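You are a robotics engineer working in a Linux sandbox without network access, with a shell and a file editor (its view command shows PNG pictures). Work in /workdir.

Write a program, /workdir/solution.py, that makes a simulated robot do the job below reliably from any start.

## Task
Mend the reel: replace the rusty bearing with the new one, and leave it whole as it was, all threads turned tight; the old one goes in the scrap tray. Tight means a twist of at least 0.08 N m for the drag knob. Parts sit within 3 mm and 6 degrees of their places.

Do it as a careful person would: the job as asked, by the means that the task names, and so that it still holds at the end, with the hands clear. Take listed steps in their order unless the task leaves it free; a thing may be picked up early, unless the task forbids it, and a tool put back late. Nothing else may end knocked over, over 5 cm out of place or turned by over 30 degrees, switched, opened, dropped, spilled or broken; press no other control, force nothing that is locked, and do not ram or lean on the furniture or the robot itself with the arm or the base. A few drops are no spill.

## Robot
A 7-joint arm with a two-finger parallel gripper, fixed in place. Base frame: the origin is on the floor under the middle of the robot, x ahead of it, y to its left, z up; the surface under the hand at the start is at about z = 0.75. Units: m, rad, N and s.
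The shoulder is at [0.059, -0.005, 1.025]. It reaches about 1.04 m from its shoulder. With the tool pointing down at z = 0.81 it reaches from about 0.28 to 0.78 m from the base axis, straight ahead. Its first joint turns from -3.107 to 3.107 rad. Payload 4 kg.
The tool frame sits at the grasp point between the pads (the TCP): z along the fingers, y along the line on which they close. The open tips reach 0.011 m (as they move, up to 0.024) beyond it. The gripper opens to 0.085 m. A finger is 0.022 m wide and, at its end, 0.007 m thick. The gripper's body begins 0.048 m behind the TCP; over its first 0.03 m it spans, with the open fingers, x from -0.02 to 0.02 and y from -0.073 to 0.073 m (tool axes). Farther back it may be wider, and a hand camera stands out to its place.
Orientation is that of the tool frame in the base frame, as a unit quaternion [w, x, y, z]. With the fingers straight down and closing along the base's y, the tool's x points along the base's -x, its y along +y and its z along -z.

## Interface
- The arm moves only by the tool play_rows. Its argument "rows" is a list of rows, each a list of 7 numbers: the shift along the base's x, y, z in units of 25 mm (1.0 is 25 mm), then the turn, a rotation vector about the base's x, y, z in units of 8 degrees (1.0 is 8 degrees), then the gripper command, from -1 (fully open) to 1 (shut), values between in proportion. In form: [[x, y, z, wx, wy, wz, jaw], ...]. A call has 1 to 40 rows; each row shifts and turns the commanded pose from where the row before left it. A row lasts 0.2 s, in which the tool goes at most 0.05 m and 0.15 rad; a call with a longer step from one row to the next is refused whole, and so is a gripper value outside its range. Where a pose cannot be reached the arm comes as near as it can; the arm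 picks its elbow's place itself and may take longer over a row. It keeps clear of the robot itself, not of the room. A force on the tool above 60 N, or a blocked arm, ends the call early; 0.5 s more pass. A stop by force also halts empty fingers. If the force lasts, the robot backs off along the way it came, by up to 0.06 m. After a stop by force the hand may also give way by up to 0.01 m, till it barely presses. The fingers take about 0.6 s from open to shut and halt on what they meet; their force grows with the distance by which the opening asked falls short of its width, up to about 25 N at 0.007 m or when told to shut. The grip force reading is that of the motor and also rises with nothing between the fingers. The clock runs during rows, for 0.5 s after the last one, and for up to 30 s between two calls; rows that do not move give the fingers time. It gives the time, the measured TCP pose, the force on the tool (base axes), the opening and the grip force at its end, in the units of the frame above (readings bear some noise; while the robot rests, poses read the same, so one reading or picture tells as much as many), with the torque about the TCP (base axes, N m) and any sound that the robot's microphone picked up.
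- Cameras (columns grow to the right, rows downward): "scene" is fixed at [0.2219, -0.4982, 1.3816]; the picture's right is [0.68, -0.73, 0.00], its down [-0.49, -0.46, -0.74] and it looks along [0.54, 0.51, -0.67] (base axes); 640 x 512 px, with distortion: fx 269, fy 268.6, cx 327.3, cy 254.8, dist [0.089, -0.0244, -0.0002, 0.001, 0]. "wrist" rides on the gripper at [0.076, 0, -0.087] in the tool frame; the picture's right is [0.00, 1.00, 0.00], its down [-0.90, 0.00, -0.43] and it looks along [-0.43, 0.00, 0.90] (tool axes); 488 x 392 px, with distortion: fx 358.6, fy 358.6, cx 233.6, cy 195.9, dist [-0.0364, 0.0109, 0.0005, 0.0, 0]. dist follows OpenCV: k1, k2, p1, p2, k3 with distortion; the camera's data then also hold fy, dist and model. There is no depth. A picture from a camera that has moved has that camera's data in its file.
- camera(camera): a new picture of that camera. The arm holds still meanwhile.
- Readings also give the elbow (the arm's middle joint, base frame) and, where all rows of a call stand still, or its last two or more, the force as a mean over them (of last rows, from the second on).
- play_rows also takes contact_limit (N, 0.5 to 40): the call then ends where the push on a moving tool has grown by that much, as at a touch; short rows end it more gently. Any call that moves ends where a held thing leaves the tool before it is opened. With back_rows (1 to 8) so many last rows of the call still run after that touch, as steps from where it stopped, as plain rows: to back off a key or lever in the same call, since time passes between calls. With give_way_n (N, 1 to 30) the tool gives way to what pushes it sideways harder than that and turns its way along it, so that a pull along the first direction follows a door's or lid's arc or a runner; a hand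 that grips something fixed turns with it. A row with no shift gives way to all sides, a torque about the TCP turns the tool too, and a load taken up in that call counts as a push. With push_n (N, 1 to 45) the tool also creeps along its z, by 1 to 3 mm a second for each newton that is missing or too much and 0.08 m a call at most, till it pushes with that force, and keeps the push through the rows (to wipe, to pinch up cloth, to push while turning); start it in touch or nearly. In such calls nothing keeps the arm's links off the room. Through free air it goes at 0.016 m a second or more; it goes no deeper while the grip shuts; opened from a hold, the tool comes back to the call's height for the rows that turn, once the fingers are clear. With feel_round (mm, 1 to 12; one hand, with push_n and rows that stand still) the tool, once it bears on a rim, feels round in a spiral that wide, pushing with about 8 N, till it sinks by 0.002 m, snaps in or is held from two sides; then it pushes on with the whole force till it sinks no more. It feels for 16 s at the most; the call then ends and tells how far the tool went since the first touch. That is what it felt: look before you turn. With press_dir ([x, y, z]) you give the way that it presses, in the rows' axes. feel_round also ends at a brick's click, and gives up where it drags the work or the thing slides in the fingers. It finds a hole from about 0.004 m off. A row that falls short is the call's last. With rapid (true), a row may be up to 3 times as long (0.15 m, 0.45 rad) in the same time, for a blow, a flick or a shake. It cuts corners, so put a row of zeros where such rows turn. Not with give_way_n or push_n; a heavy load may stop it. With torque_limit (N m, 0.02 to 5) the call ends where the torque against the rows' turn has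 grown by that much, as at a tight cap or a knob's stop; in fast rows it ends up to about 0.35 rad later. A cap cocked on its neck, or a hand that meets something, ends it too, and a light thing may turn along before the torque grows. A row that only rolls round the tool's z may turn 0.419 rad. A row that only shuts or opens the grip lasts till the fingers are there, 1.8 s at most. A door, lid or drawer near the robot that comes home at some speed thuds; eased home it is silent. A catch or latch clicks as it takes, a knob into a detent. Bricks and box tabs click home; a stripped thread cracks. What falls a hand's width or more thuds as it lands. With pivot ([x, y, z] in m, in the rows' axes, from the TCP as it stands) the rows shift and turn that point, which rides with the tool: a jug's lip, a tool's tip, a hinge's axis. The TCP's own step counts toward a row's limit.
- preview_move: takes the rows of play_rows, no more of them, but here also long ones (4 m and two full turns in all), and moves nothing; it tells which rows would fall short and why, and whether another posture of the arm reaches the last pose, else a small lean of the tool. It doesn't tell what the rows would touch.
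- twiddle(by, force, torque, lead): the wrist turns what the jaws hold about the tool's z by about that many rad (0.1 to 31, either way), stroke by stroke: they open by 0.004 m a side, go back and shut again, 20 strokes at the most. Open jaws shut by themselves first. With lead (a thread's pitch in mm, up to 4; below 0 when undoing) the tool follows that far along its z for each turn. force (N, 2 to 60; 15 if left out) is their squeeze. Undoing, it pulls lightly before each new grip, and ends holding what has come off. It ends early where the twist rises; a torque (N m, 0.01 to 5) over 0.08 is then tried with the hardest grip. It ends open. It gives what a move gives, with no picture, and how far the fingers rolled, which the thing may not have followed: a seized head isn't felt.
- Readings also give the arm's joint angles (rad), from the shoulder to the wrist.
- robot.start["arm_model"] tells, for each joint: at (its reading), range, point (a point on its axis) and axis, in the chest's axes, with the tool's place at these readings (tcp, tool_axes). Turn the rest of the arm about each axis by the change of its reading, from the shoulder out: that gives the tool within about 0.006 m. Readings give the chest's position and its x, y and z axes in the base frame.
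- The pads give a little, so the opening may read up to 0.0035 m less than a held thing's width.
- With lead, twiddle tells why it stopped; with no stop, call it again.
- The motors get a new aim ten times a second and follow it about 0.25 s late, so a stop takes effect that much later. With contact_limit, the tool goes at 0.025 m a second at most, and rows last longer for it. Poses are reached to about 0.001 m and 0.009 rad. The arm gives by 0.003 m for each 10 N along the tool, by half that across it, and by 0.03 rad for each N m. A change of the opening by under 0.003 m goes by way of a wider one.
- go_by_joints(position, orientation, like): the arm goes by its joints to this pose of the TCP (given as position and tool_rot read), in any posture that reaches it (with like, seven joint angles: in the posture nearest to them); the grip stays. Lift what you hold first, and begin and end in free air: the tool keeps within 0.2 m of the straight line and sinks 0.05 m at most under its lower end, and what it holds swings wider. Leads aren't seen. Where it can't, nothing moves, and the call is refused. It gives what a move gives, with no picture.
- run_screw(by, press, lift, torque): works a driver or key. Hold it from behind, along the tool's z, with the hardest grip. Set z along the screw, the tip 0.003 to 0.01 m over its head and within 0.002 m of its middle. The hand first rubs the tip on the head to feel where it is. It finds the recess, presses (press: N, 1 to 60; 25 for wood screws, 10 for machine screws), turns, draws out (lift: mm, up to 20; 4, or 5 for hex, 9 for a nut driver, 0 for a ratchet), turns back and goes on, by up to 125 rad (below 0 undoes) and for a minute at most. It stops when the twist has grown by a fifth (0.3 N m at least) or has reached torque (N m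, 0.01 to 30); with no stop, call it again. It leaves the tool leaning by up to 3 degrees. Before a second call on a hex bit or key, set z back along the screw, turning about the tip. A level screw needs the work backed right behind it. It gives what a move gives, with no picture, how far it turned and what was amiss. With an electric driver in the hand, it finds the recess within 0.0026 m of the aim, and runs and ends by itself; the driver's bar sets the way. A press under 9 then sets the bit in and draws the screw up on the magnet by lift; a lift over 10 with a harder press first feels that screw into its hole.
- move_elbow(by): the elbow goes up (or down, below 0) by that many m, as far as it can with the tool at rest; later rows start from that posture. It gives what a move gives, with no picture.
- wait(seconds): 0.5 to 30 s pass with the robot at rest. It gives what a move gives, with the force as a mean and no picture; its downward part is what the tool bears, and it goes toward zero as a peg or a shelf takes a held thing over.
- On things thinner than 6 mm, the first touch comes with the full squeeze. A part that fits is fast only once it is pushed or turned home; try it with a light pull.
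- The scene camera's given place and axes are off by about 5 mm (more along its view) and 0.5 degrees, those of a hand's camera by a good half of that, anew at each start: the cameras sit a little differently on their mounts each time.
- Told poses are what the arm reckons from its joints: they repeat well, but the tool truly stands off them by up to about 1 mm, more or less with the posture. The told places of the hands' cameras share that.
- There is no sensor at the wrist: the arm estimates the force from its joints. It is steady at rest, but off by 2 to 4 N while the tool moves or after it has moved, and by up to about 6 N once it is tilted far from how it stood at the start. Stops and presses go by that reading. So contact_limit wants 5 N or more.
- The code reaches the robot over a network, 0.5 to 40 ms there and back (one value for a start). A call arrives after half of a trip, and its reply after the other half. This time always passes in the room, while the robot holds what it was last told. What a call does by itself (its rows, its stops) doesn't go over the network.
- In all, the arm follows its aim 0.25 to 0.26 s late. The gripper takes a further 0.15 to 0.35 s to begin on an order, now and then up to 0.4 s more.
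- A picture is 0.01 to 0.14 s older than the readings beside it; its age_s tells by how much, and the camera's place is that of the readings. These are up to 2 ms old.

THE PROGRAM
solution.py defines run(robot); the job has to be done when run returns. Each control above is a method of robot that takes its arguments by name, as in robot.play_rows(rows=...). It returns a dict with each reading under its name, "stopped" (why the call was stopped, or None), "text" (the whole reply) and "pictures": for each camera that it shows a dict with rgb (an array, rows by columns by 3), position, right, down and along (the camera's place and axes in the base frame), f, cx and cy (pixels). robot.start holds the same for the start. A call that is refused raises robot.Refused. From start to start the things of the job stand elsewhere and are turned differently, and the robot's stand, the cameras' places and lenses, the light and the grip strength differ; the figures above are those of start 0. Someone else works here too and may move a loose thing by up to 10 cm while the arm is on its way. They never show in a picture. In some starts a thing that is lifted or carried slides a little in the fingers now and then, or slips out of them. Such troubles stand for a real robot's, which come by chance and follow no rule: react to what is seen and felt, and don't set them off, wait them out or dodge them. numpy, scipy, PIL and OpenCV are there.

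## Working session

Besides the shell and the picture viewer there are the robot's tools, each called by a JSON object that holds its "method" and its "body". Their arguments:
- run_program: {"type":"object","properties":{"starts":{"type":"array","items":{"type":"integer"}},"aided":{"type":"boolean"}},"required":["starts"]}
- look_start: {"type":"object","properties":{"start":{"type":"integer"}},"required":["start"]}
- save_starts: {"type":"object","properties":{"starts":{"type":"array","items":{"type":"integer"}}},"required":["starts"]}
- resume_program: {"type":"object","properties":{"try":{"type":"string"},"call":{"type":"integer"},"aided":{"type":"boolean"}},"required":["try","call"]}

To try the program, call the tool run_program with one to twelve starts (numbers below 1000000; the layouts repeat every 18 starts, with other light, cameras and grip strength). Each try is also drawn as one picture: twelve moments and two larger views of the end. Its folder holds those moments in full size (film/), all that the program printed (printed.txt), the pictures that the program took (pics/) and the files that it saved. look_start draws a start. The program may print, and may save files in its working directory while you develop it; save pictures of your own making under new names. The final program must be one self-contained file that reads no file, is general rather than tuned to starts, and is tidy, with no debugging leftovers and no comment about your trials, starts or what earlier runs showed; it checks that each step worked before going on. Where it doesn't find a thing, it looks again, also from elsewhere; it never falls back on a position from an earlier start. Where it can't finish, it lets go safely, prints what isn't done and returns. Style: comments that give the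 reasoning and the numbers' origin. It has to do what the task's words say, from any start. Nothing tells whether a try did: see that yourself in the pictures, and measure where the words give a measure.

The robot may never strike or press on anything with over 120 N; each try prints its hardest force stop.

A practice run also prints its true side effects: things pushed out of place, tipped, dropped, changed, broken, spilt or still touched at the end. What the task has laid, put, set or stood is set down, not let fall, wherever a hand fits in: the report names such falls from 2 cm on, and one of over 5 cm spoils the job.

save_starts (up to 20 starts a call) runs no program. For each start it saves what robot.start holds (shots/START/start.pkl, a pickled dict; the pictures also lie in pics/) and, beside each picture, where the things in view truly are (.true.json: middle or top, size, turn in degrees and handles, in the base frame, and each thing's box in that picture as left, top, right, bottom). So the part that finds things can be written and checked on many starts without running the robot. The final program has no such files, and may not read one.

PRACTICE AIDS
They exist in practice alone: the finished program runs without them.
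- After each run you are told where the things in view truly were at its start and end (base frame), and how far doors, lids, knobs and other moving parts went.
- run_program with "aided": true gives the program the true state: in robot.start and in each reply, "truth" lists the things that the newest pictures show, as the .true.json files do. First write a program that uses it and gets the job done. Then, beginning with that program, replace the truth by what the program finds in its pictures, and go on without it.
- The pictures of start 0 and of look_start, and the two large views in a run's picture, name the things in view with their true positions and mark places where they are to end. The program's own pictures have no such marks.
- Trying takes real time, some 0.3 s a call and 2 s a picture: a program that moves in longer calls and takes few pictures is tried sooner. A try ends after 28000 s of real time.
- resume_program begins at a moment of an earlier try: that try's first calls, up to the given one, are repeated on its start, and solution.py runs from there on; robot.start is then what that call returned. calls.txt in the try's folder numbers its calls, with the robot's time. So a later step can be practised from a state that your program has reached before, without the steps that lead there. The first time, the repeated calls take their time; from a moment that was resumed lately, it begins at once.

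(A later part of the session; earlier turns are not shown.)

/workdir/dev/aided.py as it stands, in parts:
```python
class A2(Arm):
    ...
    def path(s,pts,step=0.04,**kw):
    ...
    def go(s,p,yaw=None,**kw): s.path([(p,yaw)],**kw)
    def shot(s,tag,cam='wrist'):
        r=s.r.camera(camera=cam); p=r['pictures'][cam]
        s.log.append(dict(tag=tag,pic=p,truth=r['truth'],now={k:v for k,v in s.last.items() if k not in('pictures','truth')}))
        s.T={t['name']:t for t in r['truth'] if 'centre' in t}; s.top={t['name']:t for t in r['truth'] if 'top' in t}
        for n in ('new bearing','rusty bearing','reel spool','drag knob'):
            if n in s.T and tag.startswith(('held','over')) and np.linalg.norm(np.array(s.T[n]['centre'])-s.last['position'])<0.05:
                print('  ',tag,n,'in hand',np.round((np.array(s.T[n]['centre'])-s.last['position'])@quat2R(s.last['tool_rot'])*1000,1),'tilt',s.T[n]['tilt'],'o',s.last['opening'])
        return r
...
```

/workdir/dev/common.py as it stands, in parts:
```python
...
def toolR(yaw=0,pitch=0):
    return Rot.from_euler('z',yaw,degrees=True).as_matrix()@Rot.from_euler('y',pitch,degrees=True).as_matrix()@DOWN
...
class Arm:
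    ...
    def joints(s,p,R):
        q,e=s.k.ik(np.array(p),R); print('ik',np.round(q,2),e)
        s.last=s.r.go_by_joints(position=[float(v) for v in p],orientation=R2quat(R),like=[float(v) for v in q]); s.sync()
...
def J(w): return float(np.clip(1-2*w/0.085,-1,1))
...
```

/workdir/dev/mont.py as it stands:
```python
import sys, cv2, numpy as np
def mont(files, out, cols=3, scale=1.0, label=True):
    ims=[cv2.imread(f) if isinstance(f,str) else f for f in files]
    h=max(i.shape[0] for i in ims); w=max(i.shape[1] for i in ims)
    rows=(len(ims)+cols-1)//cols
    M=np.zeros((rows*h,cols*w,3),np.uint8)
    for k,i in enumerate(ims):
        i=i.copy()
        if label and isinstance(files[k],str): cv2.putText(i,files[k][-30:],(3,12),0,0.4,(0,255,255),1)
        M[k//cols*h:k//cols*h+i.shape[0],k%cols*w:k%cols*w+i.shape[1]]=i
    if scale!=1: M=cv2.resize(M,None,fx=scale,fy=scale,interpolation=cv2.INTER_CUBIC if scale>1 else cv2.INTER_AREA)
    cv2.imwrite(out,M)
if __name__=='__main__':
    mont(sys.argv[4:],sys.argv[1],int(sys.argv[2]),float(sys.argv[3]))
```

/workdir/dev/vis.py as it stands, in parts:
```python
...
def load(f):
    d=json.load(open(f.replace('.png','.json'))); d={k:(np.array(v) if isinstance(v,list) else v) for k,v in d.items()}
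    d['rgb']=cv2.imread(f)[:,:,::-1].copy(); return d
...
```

View /workdir/dev/m1.png

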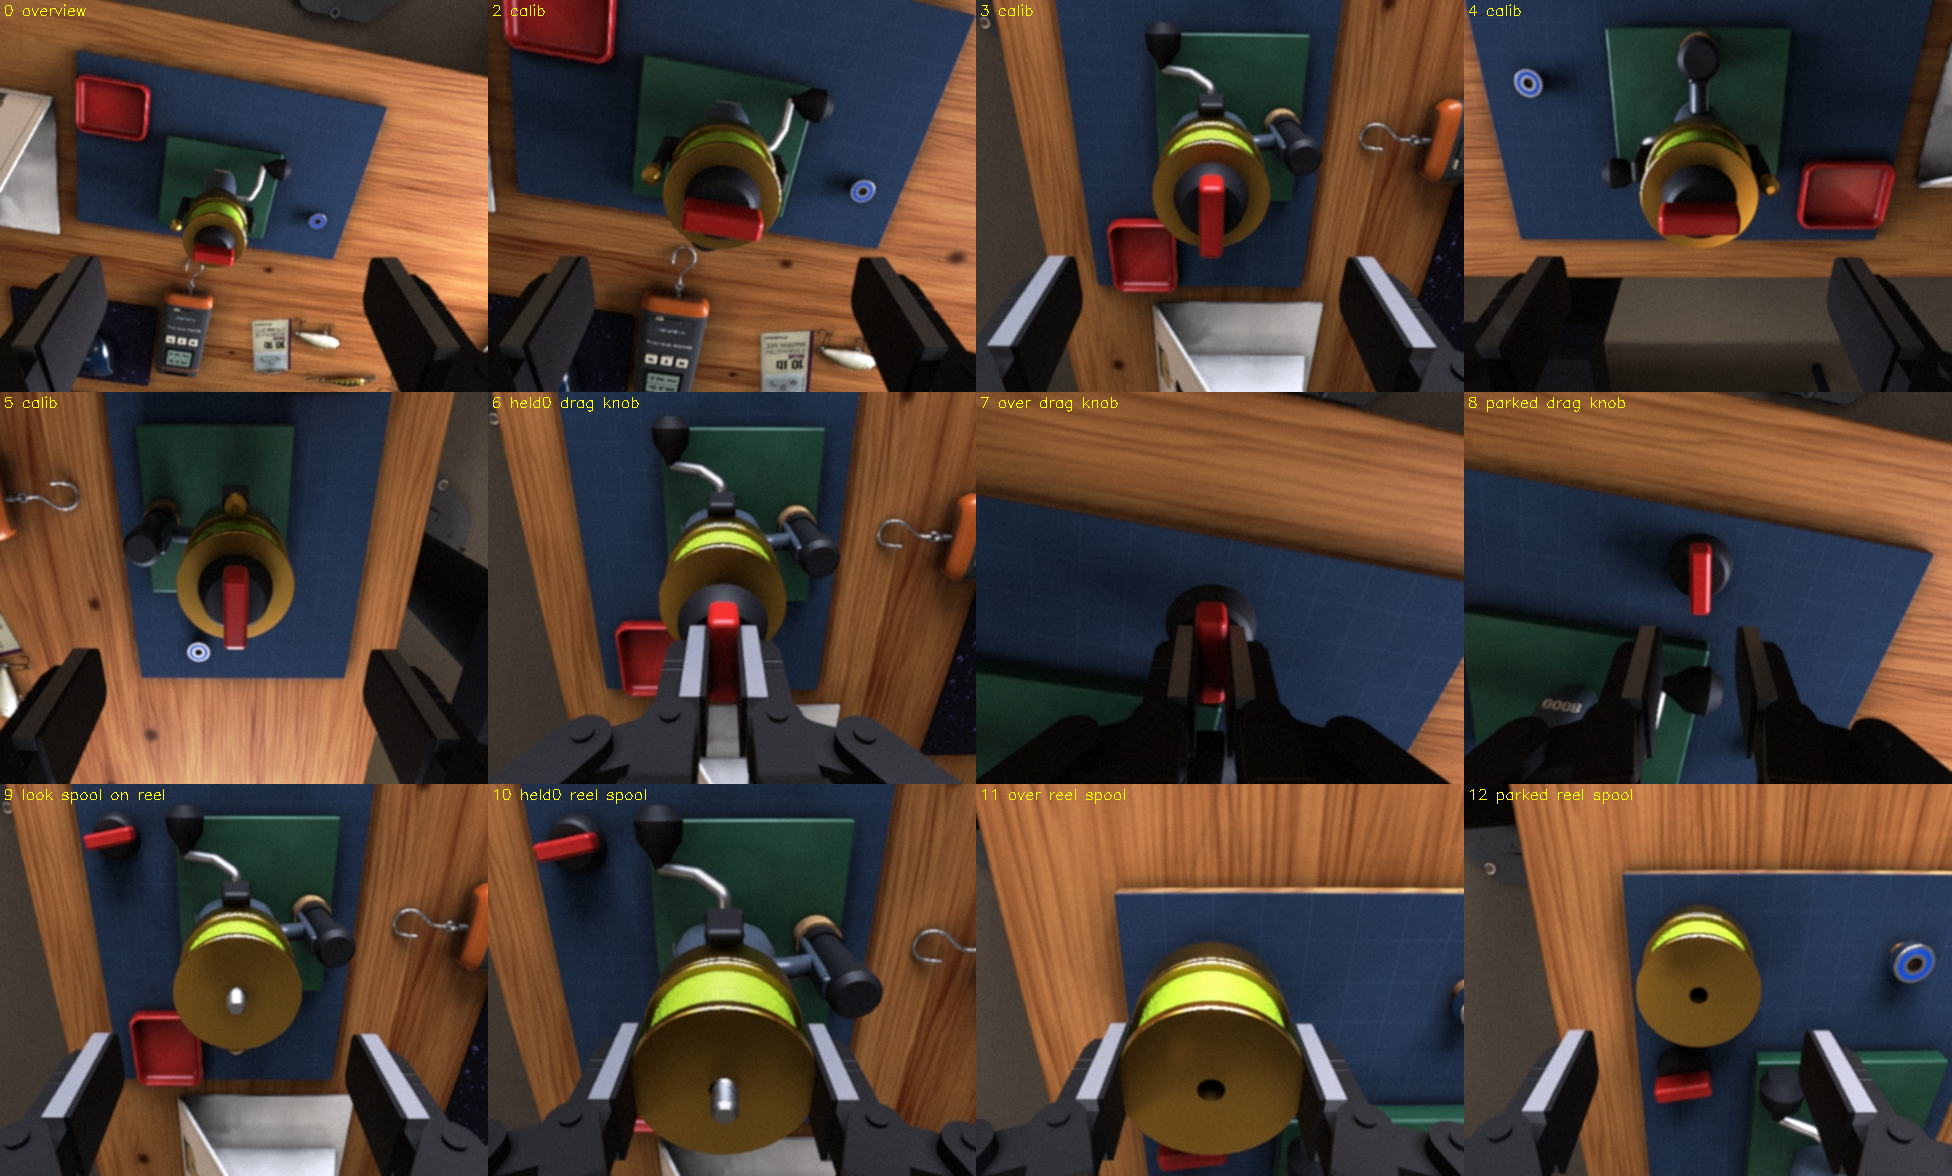

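View /workdir/dev/m2.png

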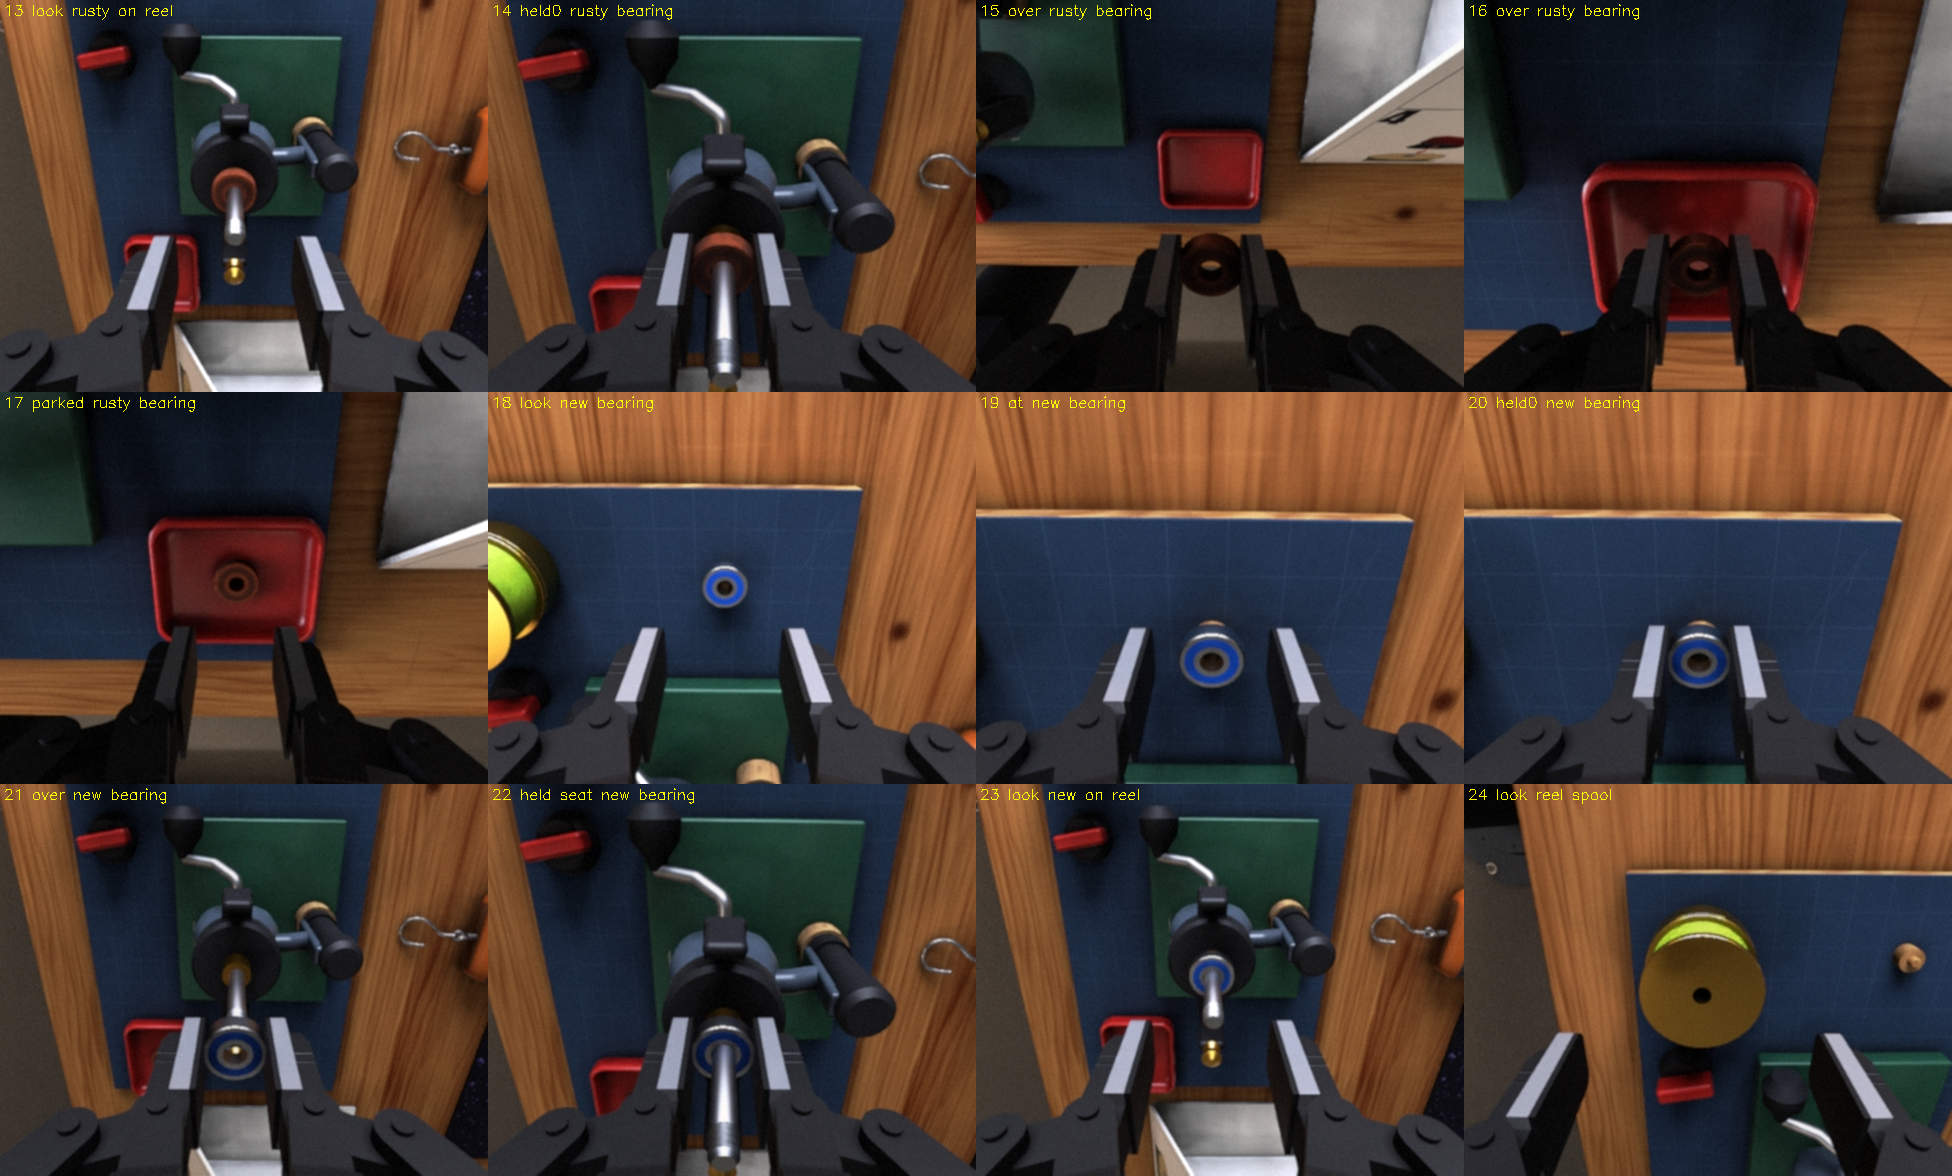

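View /workdir/dev/m3.png

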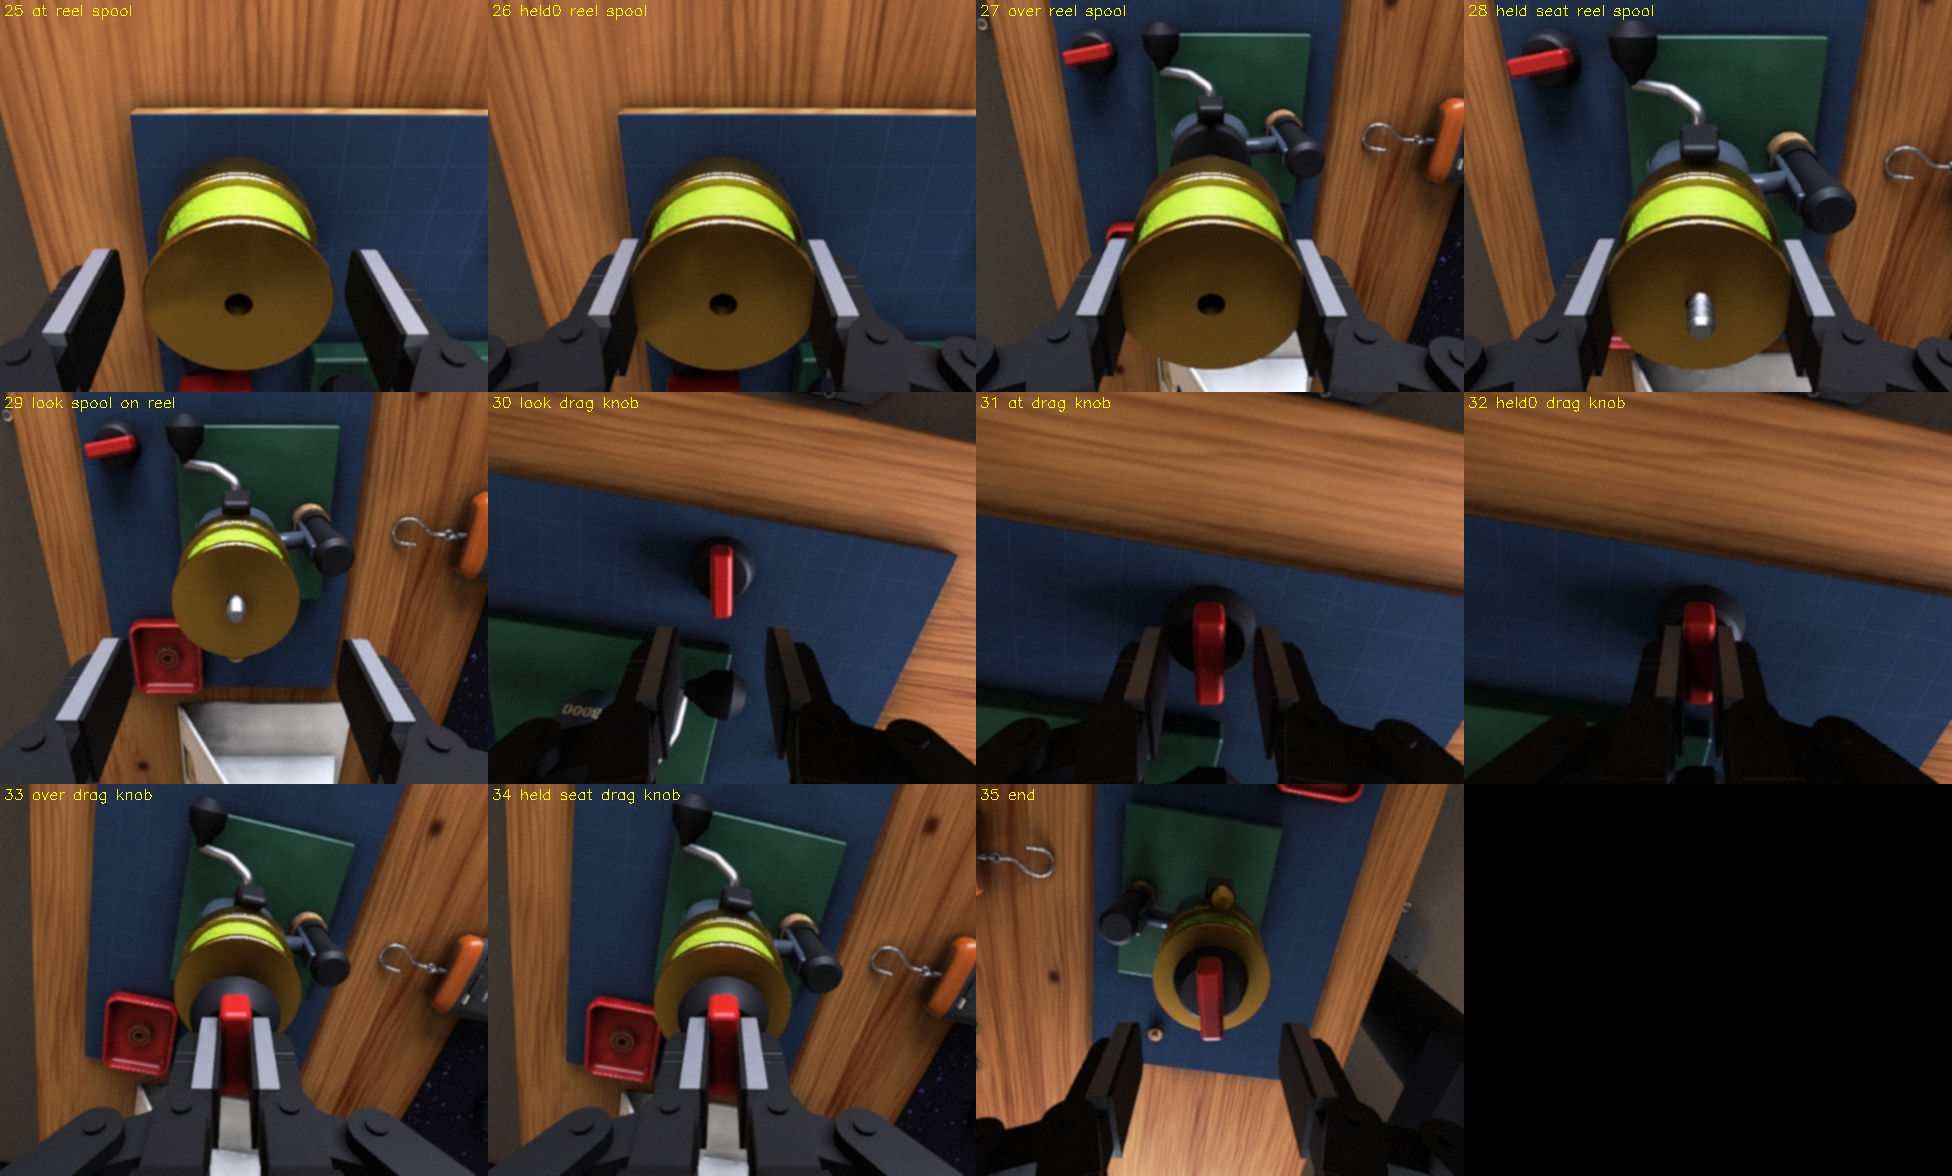

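```bash
cd /workdir; python3 -c "
import json,glob,numpy as np
for s in range(18):
    T={}
    for f in glob.glob(f'shots/{s}/pics/*.true.json'):
        d=json.load(open(f)); d=d if isinstance(d,list) else d.get('things',d)
        for t in d:
            if 'centre' in t and 'size' in t: T[t['name']]=t
    k=np.array(T['drag knob']['centre'])
    print(s,k[:2],'h %.3f'%np.hypot(k[0]-.06,k[1]),[(n[:14],np.round(np.array(t['centre'])-k,2)[:2].tolist(),t['foot_top_z'][1]) for n,t in T.items() if t['foot_top_z'][1]>0.79 and n not in('drag knob','reel spool','fishing reel','rusty bearing')])
"; ls shots/0/pics
```

```text
0 [ 0.625 -0.27 ] h 0.626 []
1 [ 0.575 -0.37 ] h 0.634 []
2 [ 0.475 -0.27 ] h 0.495 []
3 [ 0.525 -0.37 ] h 0.594 []
4 [ 0.525 -0.37 ] h 0.594 []
5 [ 0.625 -0.37 ] h 0.675 []
6 [ 0.575 -0.42 ] h 0.665 []
7 [ 0.525 -0.27 ] h 0.538 []
8 [ 0.575 -0.37 ] h 0.634 []
9 [ 0.675 -0.27 ] h 0.672 []
10 [ 0.625 -0.32 ] h 0.649 []
11 [ 0.675 -0.27 ] h 0.672 []
12 [ 0.625 -0.37 ] h 0.675 []
13 [ 0.625 -0.37 ] h 0.675 []
14 [ 0.625 -0.32 ] h 0.649 []
15 [ 0.625 -0.27 ] h 0.626 []
16 [ 0.525 -0.32 ] h 0.564 []
17 [ 0.625 -0.32 ] h 0.649 []
000_scene.json
000_scene.png
000_scene.true.json
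000_wrist.json
000_wrist.png
000_wrist.true.json
```

```bash
cd /workdir; python3 -c "
import json
d=json.load(open('shots/11/pics/000_scene.true.json'))
d=d if isinstance(d,list) else d.get('things',d)
for t in d: print({k:v for k,v in t.items() if k!='box'})
"
cat > dev/look.py <<'EOF'
def ceil(xy): return 1.025+np.sqrt(0.735**2-np.hypot(xy[0]-0.06,xy[1])**2)-0.31
def job(a):
    robot=a.r; T={t['name']:t for t in robot.start['truth']}
    k=np.array(T['drag knob']['centre']); u=k[:2]-[0.06,0]; u/=np.linalg.norm(u)
    o=k[:2]-0.10*u
    a.joints([*o,min(1.10,ceil(o)-0.01)],toolR(0)); a.yaw=0; a.shot('overview')
    nb=np.array(T['new bearing']['centre']); tray=np.array(T['scrap tray'].get('top',T['scrap tray'].get('centre')))
    a.go([*k[:2],0.985])
    for y in (0,90,180,270):
        a.free=0 if y!=0 else 1; a.go(a.p,y); a.shot('calib')
    a.free=1; a.jaw=J(0.048); a.go([*k[:2],0.9535],step=0.01); a.shot('at drag knob'); a.go([*k[:2],0.975])
    a.go([*nb[:2],0.975]); a.go([*nb[:2],0.85]); a.shot('look new bearing'); a.go([*nb[:2],0.787],step=0.015); a.shot('at new bearing')
    a.go([*nb[:2],0.85]); a.go(a.p,0); a.shot('look new bearing')
    print(a.last['time_s'],a.T['new bearing']['centre'],nb)
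def run(robot):
    a=A2(robot)
    try: job(a)
    except SystemExit: pass
    finally: pickle.dump(a.log,open('log.pkl','wb'))
EOF
(cat dev/common.py; sed -n '1,/^class Lost/p' dev/aided.py; cat dev/look.py) | sed "s/; print('ik',np.round(q,2),e)//" > solution.py
```

```text
{'name': 'new bearing', 'centre': [0.71, -0.135, 0.771], 'size': [0.022, 0.021, 0.007], 'yaw': -90.0, 'tilt': 0, 'foot_top_z': [0.768, 0.775]}
{'name': 'reel spool', 'centre': [0.675, -0.27, 0.89], 'size': [0.058, 0.058, 0.048], 'yaw': -90.0, 'tilt': 0, 'foot_top_z': [0.866, 0.914]}
{'name': 'drag knob', 'centre': [0.675, -0.27, 0.927], 'size': [0.036, 0.034, 0.026], 'yaw': -90.0, 'tilt': 0, 'foot_top_z': [0.914, 0.94]}
{'name': 'scrap tray', 'top': [0.635, -0.099, 0.764], 'size': [0.068, 0.052], 'yaw': -166.0}
```

{"method": "run_program", "body": {"starts": [0,3,4,6,7,9,11,12], "aided": true}}

```text
start 0: the program ran to its end; ended at 37 s after 22 calls; force stops 0; side effects: none; picture: runs/013_start0/film.png
truly, at the start (base frame, m): new bearing middle [0.66, -0.135, 0.771], turned -90.0 degrees; reel spool middle [0.625, -0.27, 0.89], turned -90.0 degrees; drag knob middle [0.625, -0.27, 0.927], turned -90.0 degrees; scrap tray top [0.56, -0.405, 0.764], turned -90.0 degrees
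truly, at the end (base frame, m): new bearing middle [0.66, -0.135, 0.771], turned -90.0 degrees; reel spool middle [0.625, -0.27, 0.89], turned -90.0 degrees; drag knob middle [0.625, -0.27, 0.927], turned -90.0 degrees; scrap tray top [0.56, -0.405, 0.764], turned -90.0 degrees; fishing reel middle [0.639, -0.267, 0.842], turned -90.0 degrees; reel work board middle [0.615, -0.27, 0.761], turned -90.0 degrees; scale hook middle [0.781, -0.283, 0.757], turned to -0.1 degrees (shut -100.0, open 100.0); battery lid middle [0.85, -0.285, 0.778], turned to -0.0 degrees (shut 0.0, open 120.0); shad lure middle [0.884, -0.069, 0.757], turned -99.0 degrees; small link pack middle [0.917, -0.135, 0.754], turned -77.0 degrees; scrap tray middle [0.56, -0.405, 0.768], turned -90.0 degrees; fish scale middle [0.905, -0.285, 0.764], turned -91.0 degrees; link pack lid middle [0.953, -0.13, 0.76], turned to -0.0 degrees (shut 0.0, open 170.0); perch lure middle [0.971, 0.016, 0.757], turned -81.0 degrees; computer mouse middle [0.978, -0.423, 0.771], turned -80.0 degrees; mouse pad middle [0.959, -0.445, 0.751], turned -91.0 degrees
truly, parts that move: scale hook turns from -100 (shut) to 100 (open) degrees: -0.1 at the start, -0.1 to -0.1 on the way, -0.1 at the end; battery lid turns from 0 (shut) to 120 (open) degrees: -0 at the start, -0 to -0 on the way, -0 at the end; scale power button slides from 0 (shut) to 2 (open) mm: -0 at the start, -0 to -0 on the way, -0 at the end; scale zero button slides from 0 (shut) to 2 (open) mm: -0 at the start, -0 to -0 on the way, -0 at the end; scale unit button slides from 0 (shut) to 2 (open) mm: -0 at the start, -0 to -0 on the way, -0 at the end; scale ring turns from -100 (shut) to 100 (open) degrees: 15.1 at the start, 15.1 to 15.1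 on the way, 15.1 at the end; load stem slides from -1 (shut) to 6 (open) mm: -0 at the start, -0 to -0 on the way, -0 at the end; battery lid catch turns from 0 (shut) to 30 (open) degrees: -0 at the start, -0 to -0 on the way, -0 at the end
37.3 [0.66, -0.135, 0.771] [ 0.66  -0.135  0.771]

start 3: the program ran to its end; ended at 22 s after 22 calls; force stops 0; side effects: none; picture: runs/013_start3/film.png
truly, at the start (base frame, m): new bearing middle [0.56, -0.235, 0.771], turned -90.0 degrees; reel spool middle [0.525, -0.37, 0.89], turned -90.0 degrees; drag knob middle [0.525, -0.37, 0.927], turned -90.0 degrees; scrap tray top [0.46, -0.505, 0.764], turned -90.0 degrees
truly, at the end (base frame, m): new bearing middle [0.56, -0.235, 0.771], turned -90.0 degrees; reel spool middle [0.525, -0.37, 0.89], turned -90.0 degrees; drag knob middle [0.525, -0.37, 0.927], turned -90.0 degrees; scrap tray top [0.46, -0.505, 0.764], turned -90.0 degrees; fishing reel middle [0.539, -0.367, 0.842], turned -90.0 degrees; reel work board middle [0.515, -0.37, 0.761], turned -90.0 degrees; scale hook middle [0.681, -0.383, 0.757], turned to -0.1 degrees (shut -100.0, open 100.0); treble hook middle [0.759, -0.203, 0.757], turned -179.0 degrees; battery lid middle [0.75, -0.385, 0.778], turned to -0.0 degrees (shut 0.0, open 120.0); shad lure middle [0.784, -0.169, 0.757], turned -99.0 degrees; small link pack middle [0.817, -0.235, 0.754], turned -77.0 degrees; scrap tray middle [0.46, -0.505, 0.768], turned -90.0 degrees; fish scale middle [0.805, -0.385, 0.764], turned -91.0 degrees; perch lure middle [0.871, -0.084, 0.757], turned -81.0 degrees; computer mouse middle [0.877, -0.523, 0.771], turned -80.0 degrees; mouse pad middle [0.859, -0.545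, 0.751], turned -91.0 degrees
truly, parts that move: scale hook turns from -100 (shut) to 100 (open) degrees: -0.1 at the start, -0.1 to -0.1 on the way, -0.1 at the end; battery lid turns from 0 (shut) to 120 (open) degrees: -0 at the start, -0 to -0 on the way, -0 at the end; scale power button slides from 0 (shut) to 2 (open) mm: -0 at the start, -0 to -0 on the way, -0 at the end; scale zero button slides from 0 (shut) to 2 (open) mm: -0 at the start, -0 to -0 on the way, -0 at the end; scale unit button slides from 0 (shut) to 2 (open) mm: -0 at the start, -0 to -0 on the way, -0 at the end; load stem slides from -1 (shut) to 6 (open) mm: -0 at the start, -0 to -0 on the way, -0 at the end; battery lid catch turns from 0 (shut) to 30 (open) degrees: -0 at the start, -0 to -0 on the way, -0 at the end; scale ring turns from -100 (shut) to 100 (open) degrees: 15.1 at the start, 15.1 to 15.1 on the way, 15.1 at the end
22.3 [0.56, -0.235, 0.771] [ 0.56  -0.235  0.771]

start 4: the program ran to its end; ended at 22 s after 22 calls; force stops 0; side effects: none; picture: runs/013_start4/film.png
truly, at the start (base frame, m): new bearing middle [0.56, -0.235, 0.771], turned -90.0 degrees; reel spool middle [0.525, -0.37, 0.89], turned -90.0 degrees; drag knob middle [0.525, -0.37, 0.927], turned -90.0 degrees; scrap tray top [0.46, -0.505, 0.764], turned -90.0 degrees; scrap tray middle [0.46, -0.505, 0.768], turned -90.0 degrees; fishing reel middle [0.539, -0.366, 0.842], turned -90.0 degrees; reel work board middle [0.515, -0.37, 0.761], turned -90.0 degrees
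truly, at the end (base frame, m): new bearing middle [0.56, -0.235, 0.771], turned -90.0 degrees; reel spool middle [0.525, -0.37, 0.89], turned -90.0 degrees; scrap tray top [0.46, -0.505, 0.764], turned -90.0 degrees; fishing reel middle [0.539, -0.366, 0.842], turned -90.0 degrees; reel work board middle [0.515, -0.37, 0.761], turned -90.0 degrees; scale hook middle [0.681, -0.383, 0.757], turned to -0.1 degrees (shut -100.0, open 100.0); treble hook middle [0.759, -0.203, 0.757], turned -179.0 degrees; battery lid middle [0.75, -0.384, 0.778], turned to -0.0 degrees (shut 0.0, open 120.0); shad lure middle [0.784, -0.169, 0.757], turned -99.0 degrees; small link pack middle [0.817, -0.234, 0.754], turned -77.0 degrees; scrap tray middle [0.46, -0.505, 0.768], turned -90.0 degrees; fish scale middle [0.805, -0.385, 0.764], turned -91.0 degrees; link pack lid middle [0.853, -0.229, 0.76], turned to -0.0 degrees (shut 0.0, open 170.0); perch lure middle [0.871, -0.084, 0.757], turned -81.0 degrees; earphone lead middle [0.842, 0.026, 0.751]; computer mouse middle [0.878, -0.523, 0.771], turned -80.0 degrees
truly, parts that move: battery lid turns from 0 (shut) to 120 (open) degrees: -0 at the start, -0 to -0 on the way, -0 at the end; scale hook turns from -100 (shut) to 100 (open) degrees: -0.1 at the start, -0.1 to -0.1 on the way, -0.1 at the end; scale power button slides from 0 (shut) to 2 (open) mm: -0 at the start, -0 to -0 on the way, -0 at the end; scale zero button slides from 0 (shut) to 2 (open) mm: -0 at the start, -0 to -0 on the way, -0 at the end; scale unit button slides from 0 (shut) to 2 (open) mm: -0 at the start, -0 to -0 on the way, -0 at the end; scale ring turns from -100 (shut) to 100 (open) degrees: 15.1 at the start, 15.1 to 15.1 on the way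, 15.1 at the end; load stem slides from -1 (shut) to 6 (open) mm: -0 at the start, -0 to -0 on the way, -0 at the end; battery lid catch turns from 0 (shut) to 30 (open) degrees: -0 at the start, -0 to -0 on the way, -0 at the end
22.1 [0.56, -0.235, 0.771] [ 0.56  -0.235  0.771]

start 6: the program ran to its end; ended at 23 s after 22 calls; force stops 0; side effects: none; picture: runs/013_start6/film.png
truly, at the start (base frame, m): new bearing middle [0.61, -0.285, 0.771], turned -90.0 degrees; reel spool middle [0.575, -0.42, 0.89], turned -90.0 degrees; drag knob middle [0.575, -0.42, 0.927], turned -90.0 degrees; scrap tray top [0.51, -0.555, 0.764], turned -90.0 degrees
truly, at the end (base frame, m): new bearing middle [0.61, -0.285, 0.771], turned -90.0 degrees; reel spool middle [0.575, -0.42, 0.89], turned -90.0 degrees; drag knob middle [0.575, -0.42, 0.927], turned -90.0 degrees; scrap tray top [0.51, -0.555, 0.764], turned -90.0 degrees; fishing reel middle [0.589, -0.417, 0.842], turned -90.0 degrees; reel work board middle [0.565, -0.42, 0.761], turned -90.0 degrees; scale hook middle [0.731, -0.433, 0.757], turned to -0.1 degrees (shut -100.0, open 100.0); treble hook middle [0.809, -0.253, 0.757], turned -179.0 degrees; treble hook middle [0.812, -0.203, 0.758], turned -167.0 degrees; battery lid middle [0.8, -0.435, 0.778], turned to -0.0 degrees (shut 0.0, open 120.0); shad lure middle [0.834, -0.219, 0.757], turned -99.0 degrees; scale power button middle [0.848, -0.418, 0.78], slid to -0.0 (shut 0.0, open 0.002); small link pack middle [0.867, -0.285, 0.754], turned -77.0 degrees; scale zero button middle [0.848, -0.435, 0.78], slid to -0.0 (shut 0.0, open 0.002); scale unit button middle [0.848, -0.453, 0.78], slid to -0.0 (shut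 0.0, open 0.002); scrap tray middle [0.51, -0.555, 0.768], turned -90.0 degrees
truly, parts that move: scale hook turns from -100 (shut) to 100 (open) degrees: -0.1 at the start, -0.1 to -0.1 on the way, -0.1 at the end; battery lid turns from 0 (shut) to 120 (open) degrees: -0 at the start, -0 to -0 on the way, -0 at the end; scale power button slides from 0 (shut) to 2 (open) mm: -0 at the start, -0 to -0 on the way, -0 at the end; scale zero button slides from 0 (shut) to 2 (open) mm: -0 at the start, -0 to -0 on the way, -0 at the end; scale unit button slides from 0 (shut) to 2 (open) mm: -0 at the start, -0 to -0 on the way, -0 at the end; load stem slides from -1 (shut) to 6 (open) mm: -0 at the start, -0 to -0 on the way, -0 at the end; battery lid catch turns from 0 (shut) to 30 (open) degrees: -0 at the start, -0 to -0 on the way, -0 at the end; scale ring turns from -100 (shut) to 100 (open) degrees: 15.1 at the start, 15.1 to 15.1 on the way, 15.1 at the end
23.3 [0.61, -0.285, 0.771] [ 0.61  -0.285  0.771]

start 7: the program ran to its end; ended at 23 s after 22 calls; force stops 0; side effects: none; picture: runs/013_start7/film.png
truly, at the start (base frame, m): new bearing middle [0.56, -0.135, 0.771], turned -90.0 degrees; reel spool middle [0.525, -0.27, 0.89], turned -90.0 degrees; drag knob middle [0.525, -0.27, 0.927], turned -90.0 degrees; scrap tray top [0.46, -0.405, 0.764], turned -90.0 degrees; fishing reel middle [0.539, -0.267, 0.842], turned -90.0 degrees; reel work board middle [0.515, -0.27, 0.761], turned -90.0 degrees; scrap tray middle [0.46, -0.405, 0.768], turned -90.0 degrees
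truly, at the end (base frame, m): new bearing middle [0.56, -0.135, 0.771], turned -90.0 degrees; reel spool middle [0.525, -0.27, 0.89], turned -90.0 degrees; drag knob middle [0.525, -0.27, 0.927], turned -90.0 degrees; scrap tray top [0.46, -0.405, 0.764], turned -90.0 degrees; fishing reel middle [0.539, -0.267, 0.842], turned -90.0 degrees; reel work board middle [0.515, -0.27, 0.761], turned -90.0 degrees; scale hook middle [0.681, -0.283, 0.757], turned to -0.1 degrees (shut -100.0, open 100.0); treble hook middle [0.759, -0.103, 0.757], turned -179.0 degrees; battery lid middle [0.75, -0.285, 0.778], turned to -0.0 degrees (shut 0.0, open 120.0); shad lure middle [0.784, -0.069, 0.757], turned -99.0 degrees; small link pack middle [0.817, -0.135, 0.754], turned -77.0 degrees; scrap tray middle [0.46, -0.405, 0.768], turned -90.0 degrees; fish scale middle [0.805, -0.285, 0.764], turned -91.0 degrees; computer mouse middle [0.878, -0.423, 0.771], turned -80.0 degrees; mouse pad middle [0.859, -0.445, 0.751], turned -91.0 degrees
truly, parts that move: scale hook turns from -100 (shut) to 100 (open) degrees: -0.1 at the start, -0.1 to -0.1 on the way, -0.1 at the end; battery lid turns from 0 (shut) to 120 (open) degrees: -0 at the start, -0 to -0 on the way, -0 at the end; scale power button slides from 0 (shut) to 2 (open) mm: -0 at the start, -0 to -0 on the way, -0 at the end; scale zero button slides from 0 (shut) to 2 (open) mm: -0 at the start, -0 to -0 on the way, -0 at the end; scale unit button slides from 0 (shut) to 2 (open) mm: -0 at the start, -0 to -0 on the way, -0 at the end; scale ring turns from -100 (shut) to 100 (open) degrees: 15.1 at the start, 15.1 to 15.1 on the way, 15.1 at the end; load stem slides from -1 (shut) to 6 (open) mm: -0 at the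 start, -0 to -0 on the way, -0 at the end; battery lid catch turns from 0 (shut) to 30 (open) degrees: -0 at the start, -0 to -0 on the way, -0 at the end
22.9 [0.56, -0.135, 0.771] [ 0.56  -0.135  0.771]

start 9: the program ran to its end; ended at 26 s after 22 calls; force stops 0; side effects: none; picture: runs/013_start9/film.png
truly, at the start (base frame, m): new bearing middle [0.71, -0.135, 0.771], turned -90.0 degrees; reel spool middle [0.675, -0.27, 0.89], turned -90.0 degrees; drag knob middle [0.675, -0.27, 0.927], turned -90.0 degrees; scrap tray top [0.61, -0.405, 0.764], turned -90.0 degrees
truly, at the end (base frame, m): new bearing middle [0.71, -0.135, 0.771], turned -90.0 degrees; reel spool middle [0.675, -0.27, 0.89], turned -90.0 degrees; drag knob middle [0.675, -0.27, 0.927], turned -90.0 degrees; scrap tray top [0.61, -0.405, 0.764], turned -90.0 degrees; fishing reel middle [0.689, -0.267, 0.842], turned -90.0 degrees; reel work board middle [0.665, -0.27, 0.761], turned -90.0 degrees; scale hook middle [0.831, -0.283, 0.757], turned to -0.1 degrees (shut -100.0, open 100.0); treble hook middle [0.909, -0.103, 0.757], turned -179.0 degrees; battery lid middle [0.9, -0.285, 0.778], turned to -0.0 degrees (shut 0.0, open 120.0); shad lure middle [0.934, -0.069, 0.757], turned -99.0 degrees; small link pack middle [0.967, -0.135, 0.754], turned -77.0 degrees; scrap tray middle [0.61, -0.405, 0.768], turned -90.0 degrees; fish scale middle [0.955, -0.285, 0.764], turned -91.0 degrees; link pack lid middle [1.003, -0.13, 0.76], turned to -0.0 degrees (shut 0.0, open 170.0); perch lure middle [1.021, 0.016, 0.757], turned -81.0 degrees; earphone lead middle [0.992, 0.126, 0.751]
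truly, parts that move: scale hook turns from -100 (shut) to 100 (open) degrees: -0.1 at the start, -0.1 to -0.1 on the way, -0.1 at the end; battery lid turns from 0 (shut) to 120 (open) degrees: -0 at the start, -0 to -0 on the way, -0 at the end; scale power button slides from 0 (shut) to 2 (open) mm: -0 at the start, -0 to -0 on the way, -0 at the end; scale zero button slides from 0 (shut) to 2 (open) mm: -0 at the start, -0 to -0 on the way, -0 at the end; scale unit button slides from 0 (shut) to 2 (open) mm: -0 at the start, -0 to -0 on the way, -0 at the end; load stem slides from -1 (shut) to 6 (open) mm: -0 at the start, -0 to -0 on the way, -0 at the end; battery lid catch turns from 0 (shut) to 30 (open) degrees: -0 at the start, -0 to -0 on the way, -0 at the end; scale ring turns from -100 (shut) to 100 (open) degrees: 15.1 at the start, 15.1 to 15.1 on the way, 15.1 at the end
25.8 [0.71, -0.135, 0.771] [ 0.71  -0.135  0.771]

start 11: the program ran to its end; ended at 24 s after 22 calls; force stops 0; side effects: none; picture: runs/013_start11/film.png
truly, at the start (base frame, m): new bearing middle [0.71, -0.135, 0.771], turned -90.0 degrees; reel spool middle [0.675, -0.27, 0.89], turned -90.0 degrees; drag knob middle [0.675, -0.27, 0.927], turned -90.0 degrees; scrap tray top [0.635, -0.099, 0.764], turned -166.0 degrees
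truly, at the end (base frame, m): new bearing middle [0.71, -0.135, 0.771], turned -90.0 degrees; reel spool middle [0.675, -0.27, 0.89], turned -90.0 degrees; drag knob middle [0.675, -0.27, 0.927], turned -90.0 degrees; scrap tray top [0.635, -0.099, 0.764], turned -166.0 degrees; scrap tray middle [0.635, -0.099, 0.768], turned -166.0 degrees; fishing reel middle [0.689, -0.267, 0.842], turned -90.0 degrees; reel work board middle [0.665, -0.27, 0.761], turned -90.0 degrees; scale hook middle [0.831, -0.283, 0.757], turned to -0.1 degrees (shut -100.0, open 100.0); treble hook middle [0.909, -0.103, 0.757], turned -179.0 degrees; battery lid middle [0.9, -0.285, 0.778], turned to -0.0 degrees (shut 0.0, open 120.0); shad lure middle [0.934, -0.069, 0.757], turned -99.0 degrees; small link pack middle [0.967, -0.135, 0.754], turned -77.0 degrees; fish scale middle [0.955, -0.285, 0.764], turned -91.0 degrees; perch lure middle [1.021, 0.016, 0.757], turned -81.0 degrees; earphone lead middle [0.992, 0.126, 0.751]; right earbud cord middle [1.054, 0.107, 0.752]
truly, parts that move: scale hook turns from -100 (shut) to 100 (open) degrees: -0.1 at the start, -0.1 to -0.1 on the way, -0.1 at the end; battery lid turns from 0 (shut) to 120 (open) degrees: -0 at the start, -0 to -0 on the way, -0 at the end; scale power button slides from 0 (shut) to 2 (open) mm: -0 at the start, -0 to -0 on the way, -0 at the end; scale zero button slides from 0 (shut) to 2 (open) mm: -0 at the start, -0 to -0 on the way, -0 at the end; scale unit button slides from 0 (shut) to 2 (open) mm: -0 at the start, -0 to -0 on the way, -0 at the end; scale ring turns from -100 (shut) to 100 (open) degrees: 15.1 at the start, 15.1 to 15.1 on the way, 15.1 at the end; load stem slides from -1 (shut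) to 6 (open) mm: -0 at the start, -0 to -0 on the way, -0 at the end; battery lid catch turns from 0 (shut) to 30 (open) degrees: -0 at the start, -0 to -0 on the way, -0 at the end
23.6 [0.71, -0.135, 0.771] [ 0.71  -0.135  0.771]

start 12: the program ran to its end; ended at 36 s after 22 calls; force stops 0; side effects: none; picture: runs/013_start12/film.png
truly, at the start (base frame, m): new bearing middle [0.66, -0.235, 0.771], turned -90.0 degrees; reel spool middle [0.625, -0.37, 0.89], turned -90.0 degrees; drag knob middle [0.625, -0.37, 0.927], turned -90.0 degrees; scrap tray top [0.56, -0.505, 0.764], turned -90.0 degrees
truly, at the end (base frame, m): new bearing middle [0.66, -0.235, 0.771], turned -90.0 degrees; reel spool middle [0.625, -0.37, 0.89], turned -90.0 degrees; drag knob middle [0.625, -0.37, 0.927], turned -90.0 degrees; scrap tray top [0.56, -0.505, 0.764], turned -90.0 degrees; fishing reel middle [0.639, -0.367, 0.842], turned -90.0 degrees; reel work board middle [0.615, -0.37, 0.761], turned -90.0 degrees; scale hook middle [0.781, -0.383, 0.757], turned to -0.1 degrees (shut -100.0, open 100.0); battery lid middle [0.85, -0.385, 0.778], turned to -0.0 degrees (shut 0.0, open 120.0); shad lure middle [0.884, -0.169, 0.757], turned -99.0 degrees; small link pack middle [0.917, -0.235, 0.754], turned -77.0 degrees; scrap tray middle [0.56, -0.505, 0.768], turned -90.0 degrees; fish scale middle [0.905, -0.385, 0.764], turned -91.0 degrees; computer mouse middle [0.977, -0.523, 0.771], turned -80.0 degrees; mouse pad middle [0.959, -0.545, 0.751], turned -91.0 degrees
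truly, parts that move: scale hook turns from -100 (shut) to 100 (open) degrees: -0.1 at the start, -0.1 to -0.1 on the way, -0.1 at the end; battery lid turns from 0 (shut) to 120 (open) degrees: -0 at the start, -0 to -0 on the way, -0 at the end; scale power button slides from 0 (shut) to 2 (open) mm: -0 at the start, -0 to -0 on the way, -0 at the end; scale zero button slides from 0 (shut) to 2 (open) mm: -0 at the start, -0 to -0 on the way, -0 at the end; scale unit button slides from 0 (shut) to 2 (open) mm: -0 at the start, -0 to -0 on the way, -0 at the end; scale ring turns from -100 (shut) to 100 (open) degrees: 15.1 at the start, 15.1 to 15.1 on the way, 15.1 at the end; load stem slides from -1 (shut) to 6 (open) mm: -0 at the start, -0 to -0 on the way, -0 at the end; battery lid catch turns from 0 (shut) to 30 (open) degrees: -0 at the start, -0 to -0 on the way, -0 at the end
36.2 [0.66, -0.235, 0.771] [ 0.66  -0.235  0.771]
```

```bash
cd /workdir; cat > dev/data.py <<'EOF'
import pickle,glob,numpy as np
def logs(pat):
    for d in sorted(glob.glob(pat)):
        try: yield d.split('/')[1],pickle.load(open(d+'/log.pkl','rb'))
        except FileNotFoundError: pass
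def T(l,n):
    for t in l['truth']:
        if t['name']==n and 'centre' in t: return t
EOF
python3 -c "
import pickle,numpy as np,cv2,sys
sys.path.insert(0,'dev')
from mont import mont
from data import *
ims=[]
for n,L in logs('runs/013*'):
    for i in (0,2,4,5):
        im=L[i]['pic']['rgb'][:,:,::-1].copy(); cv2.putText(im,n+' '+L[i]['tag'],(3,15),0,0.6,(0,255,255),2); ims.append(im)
mont(ims,'dev/m1.png',8,0.5)
"
```

```text
(no output)
```

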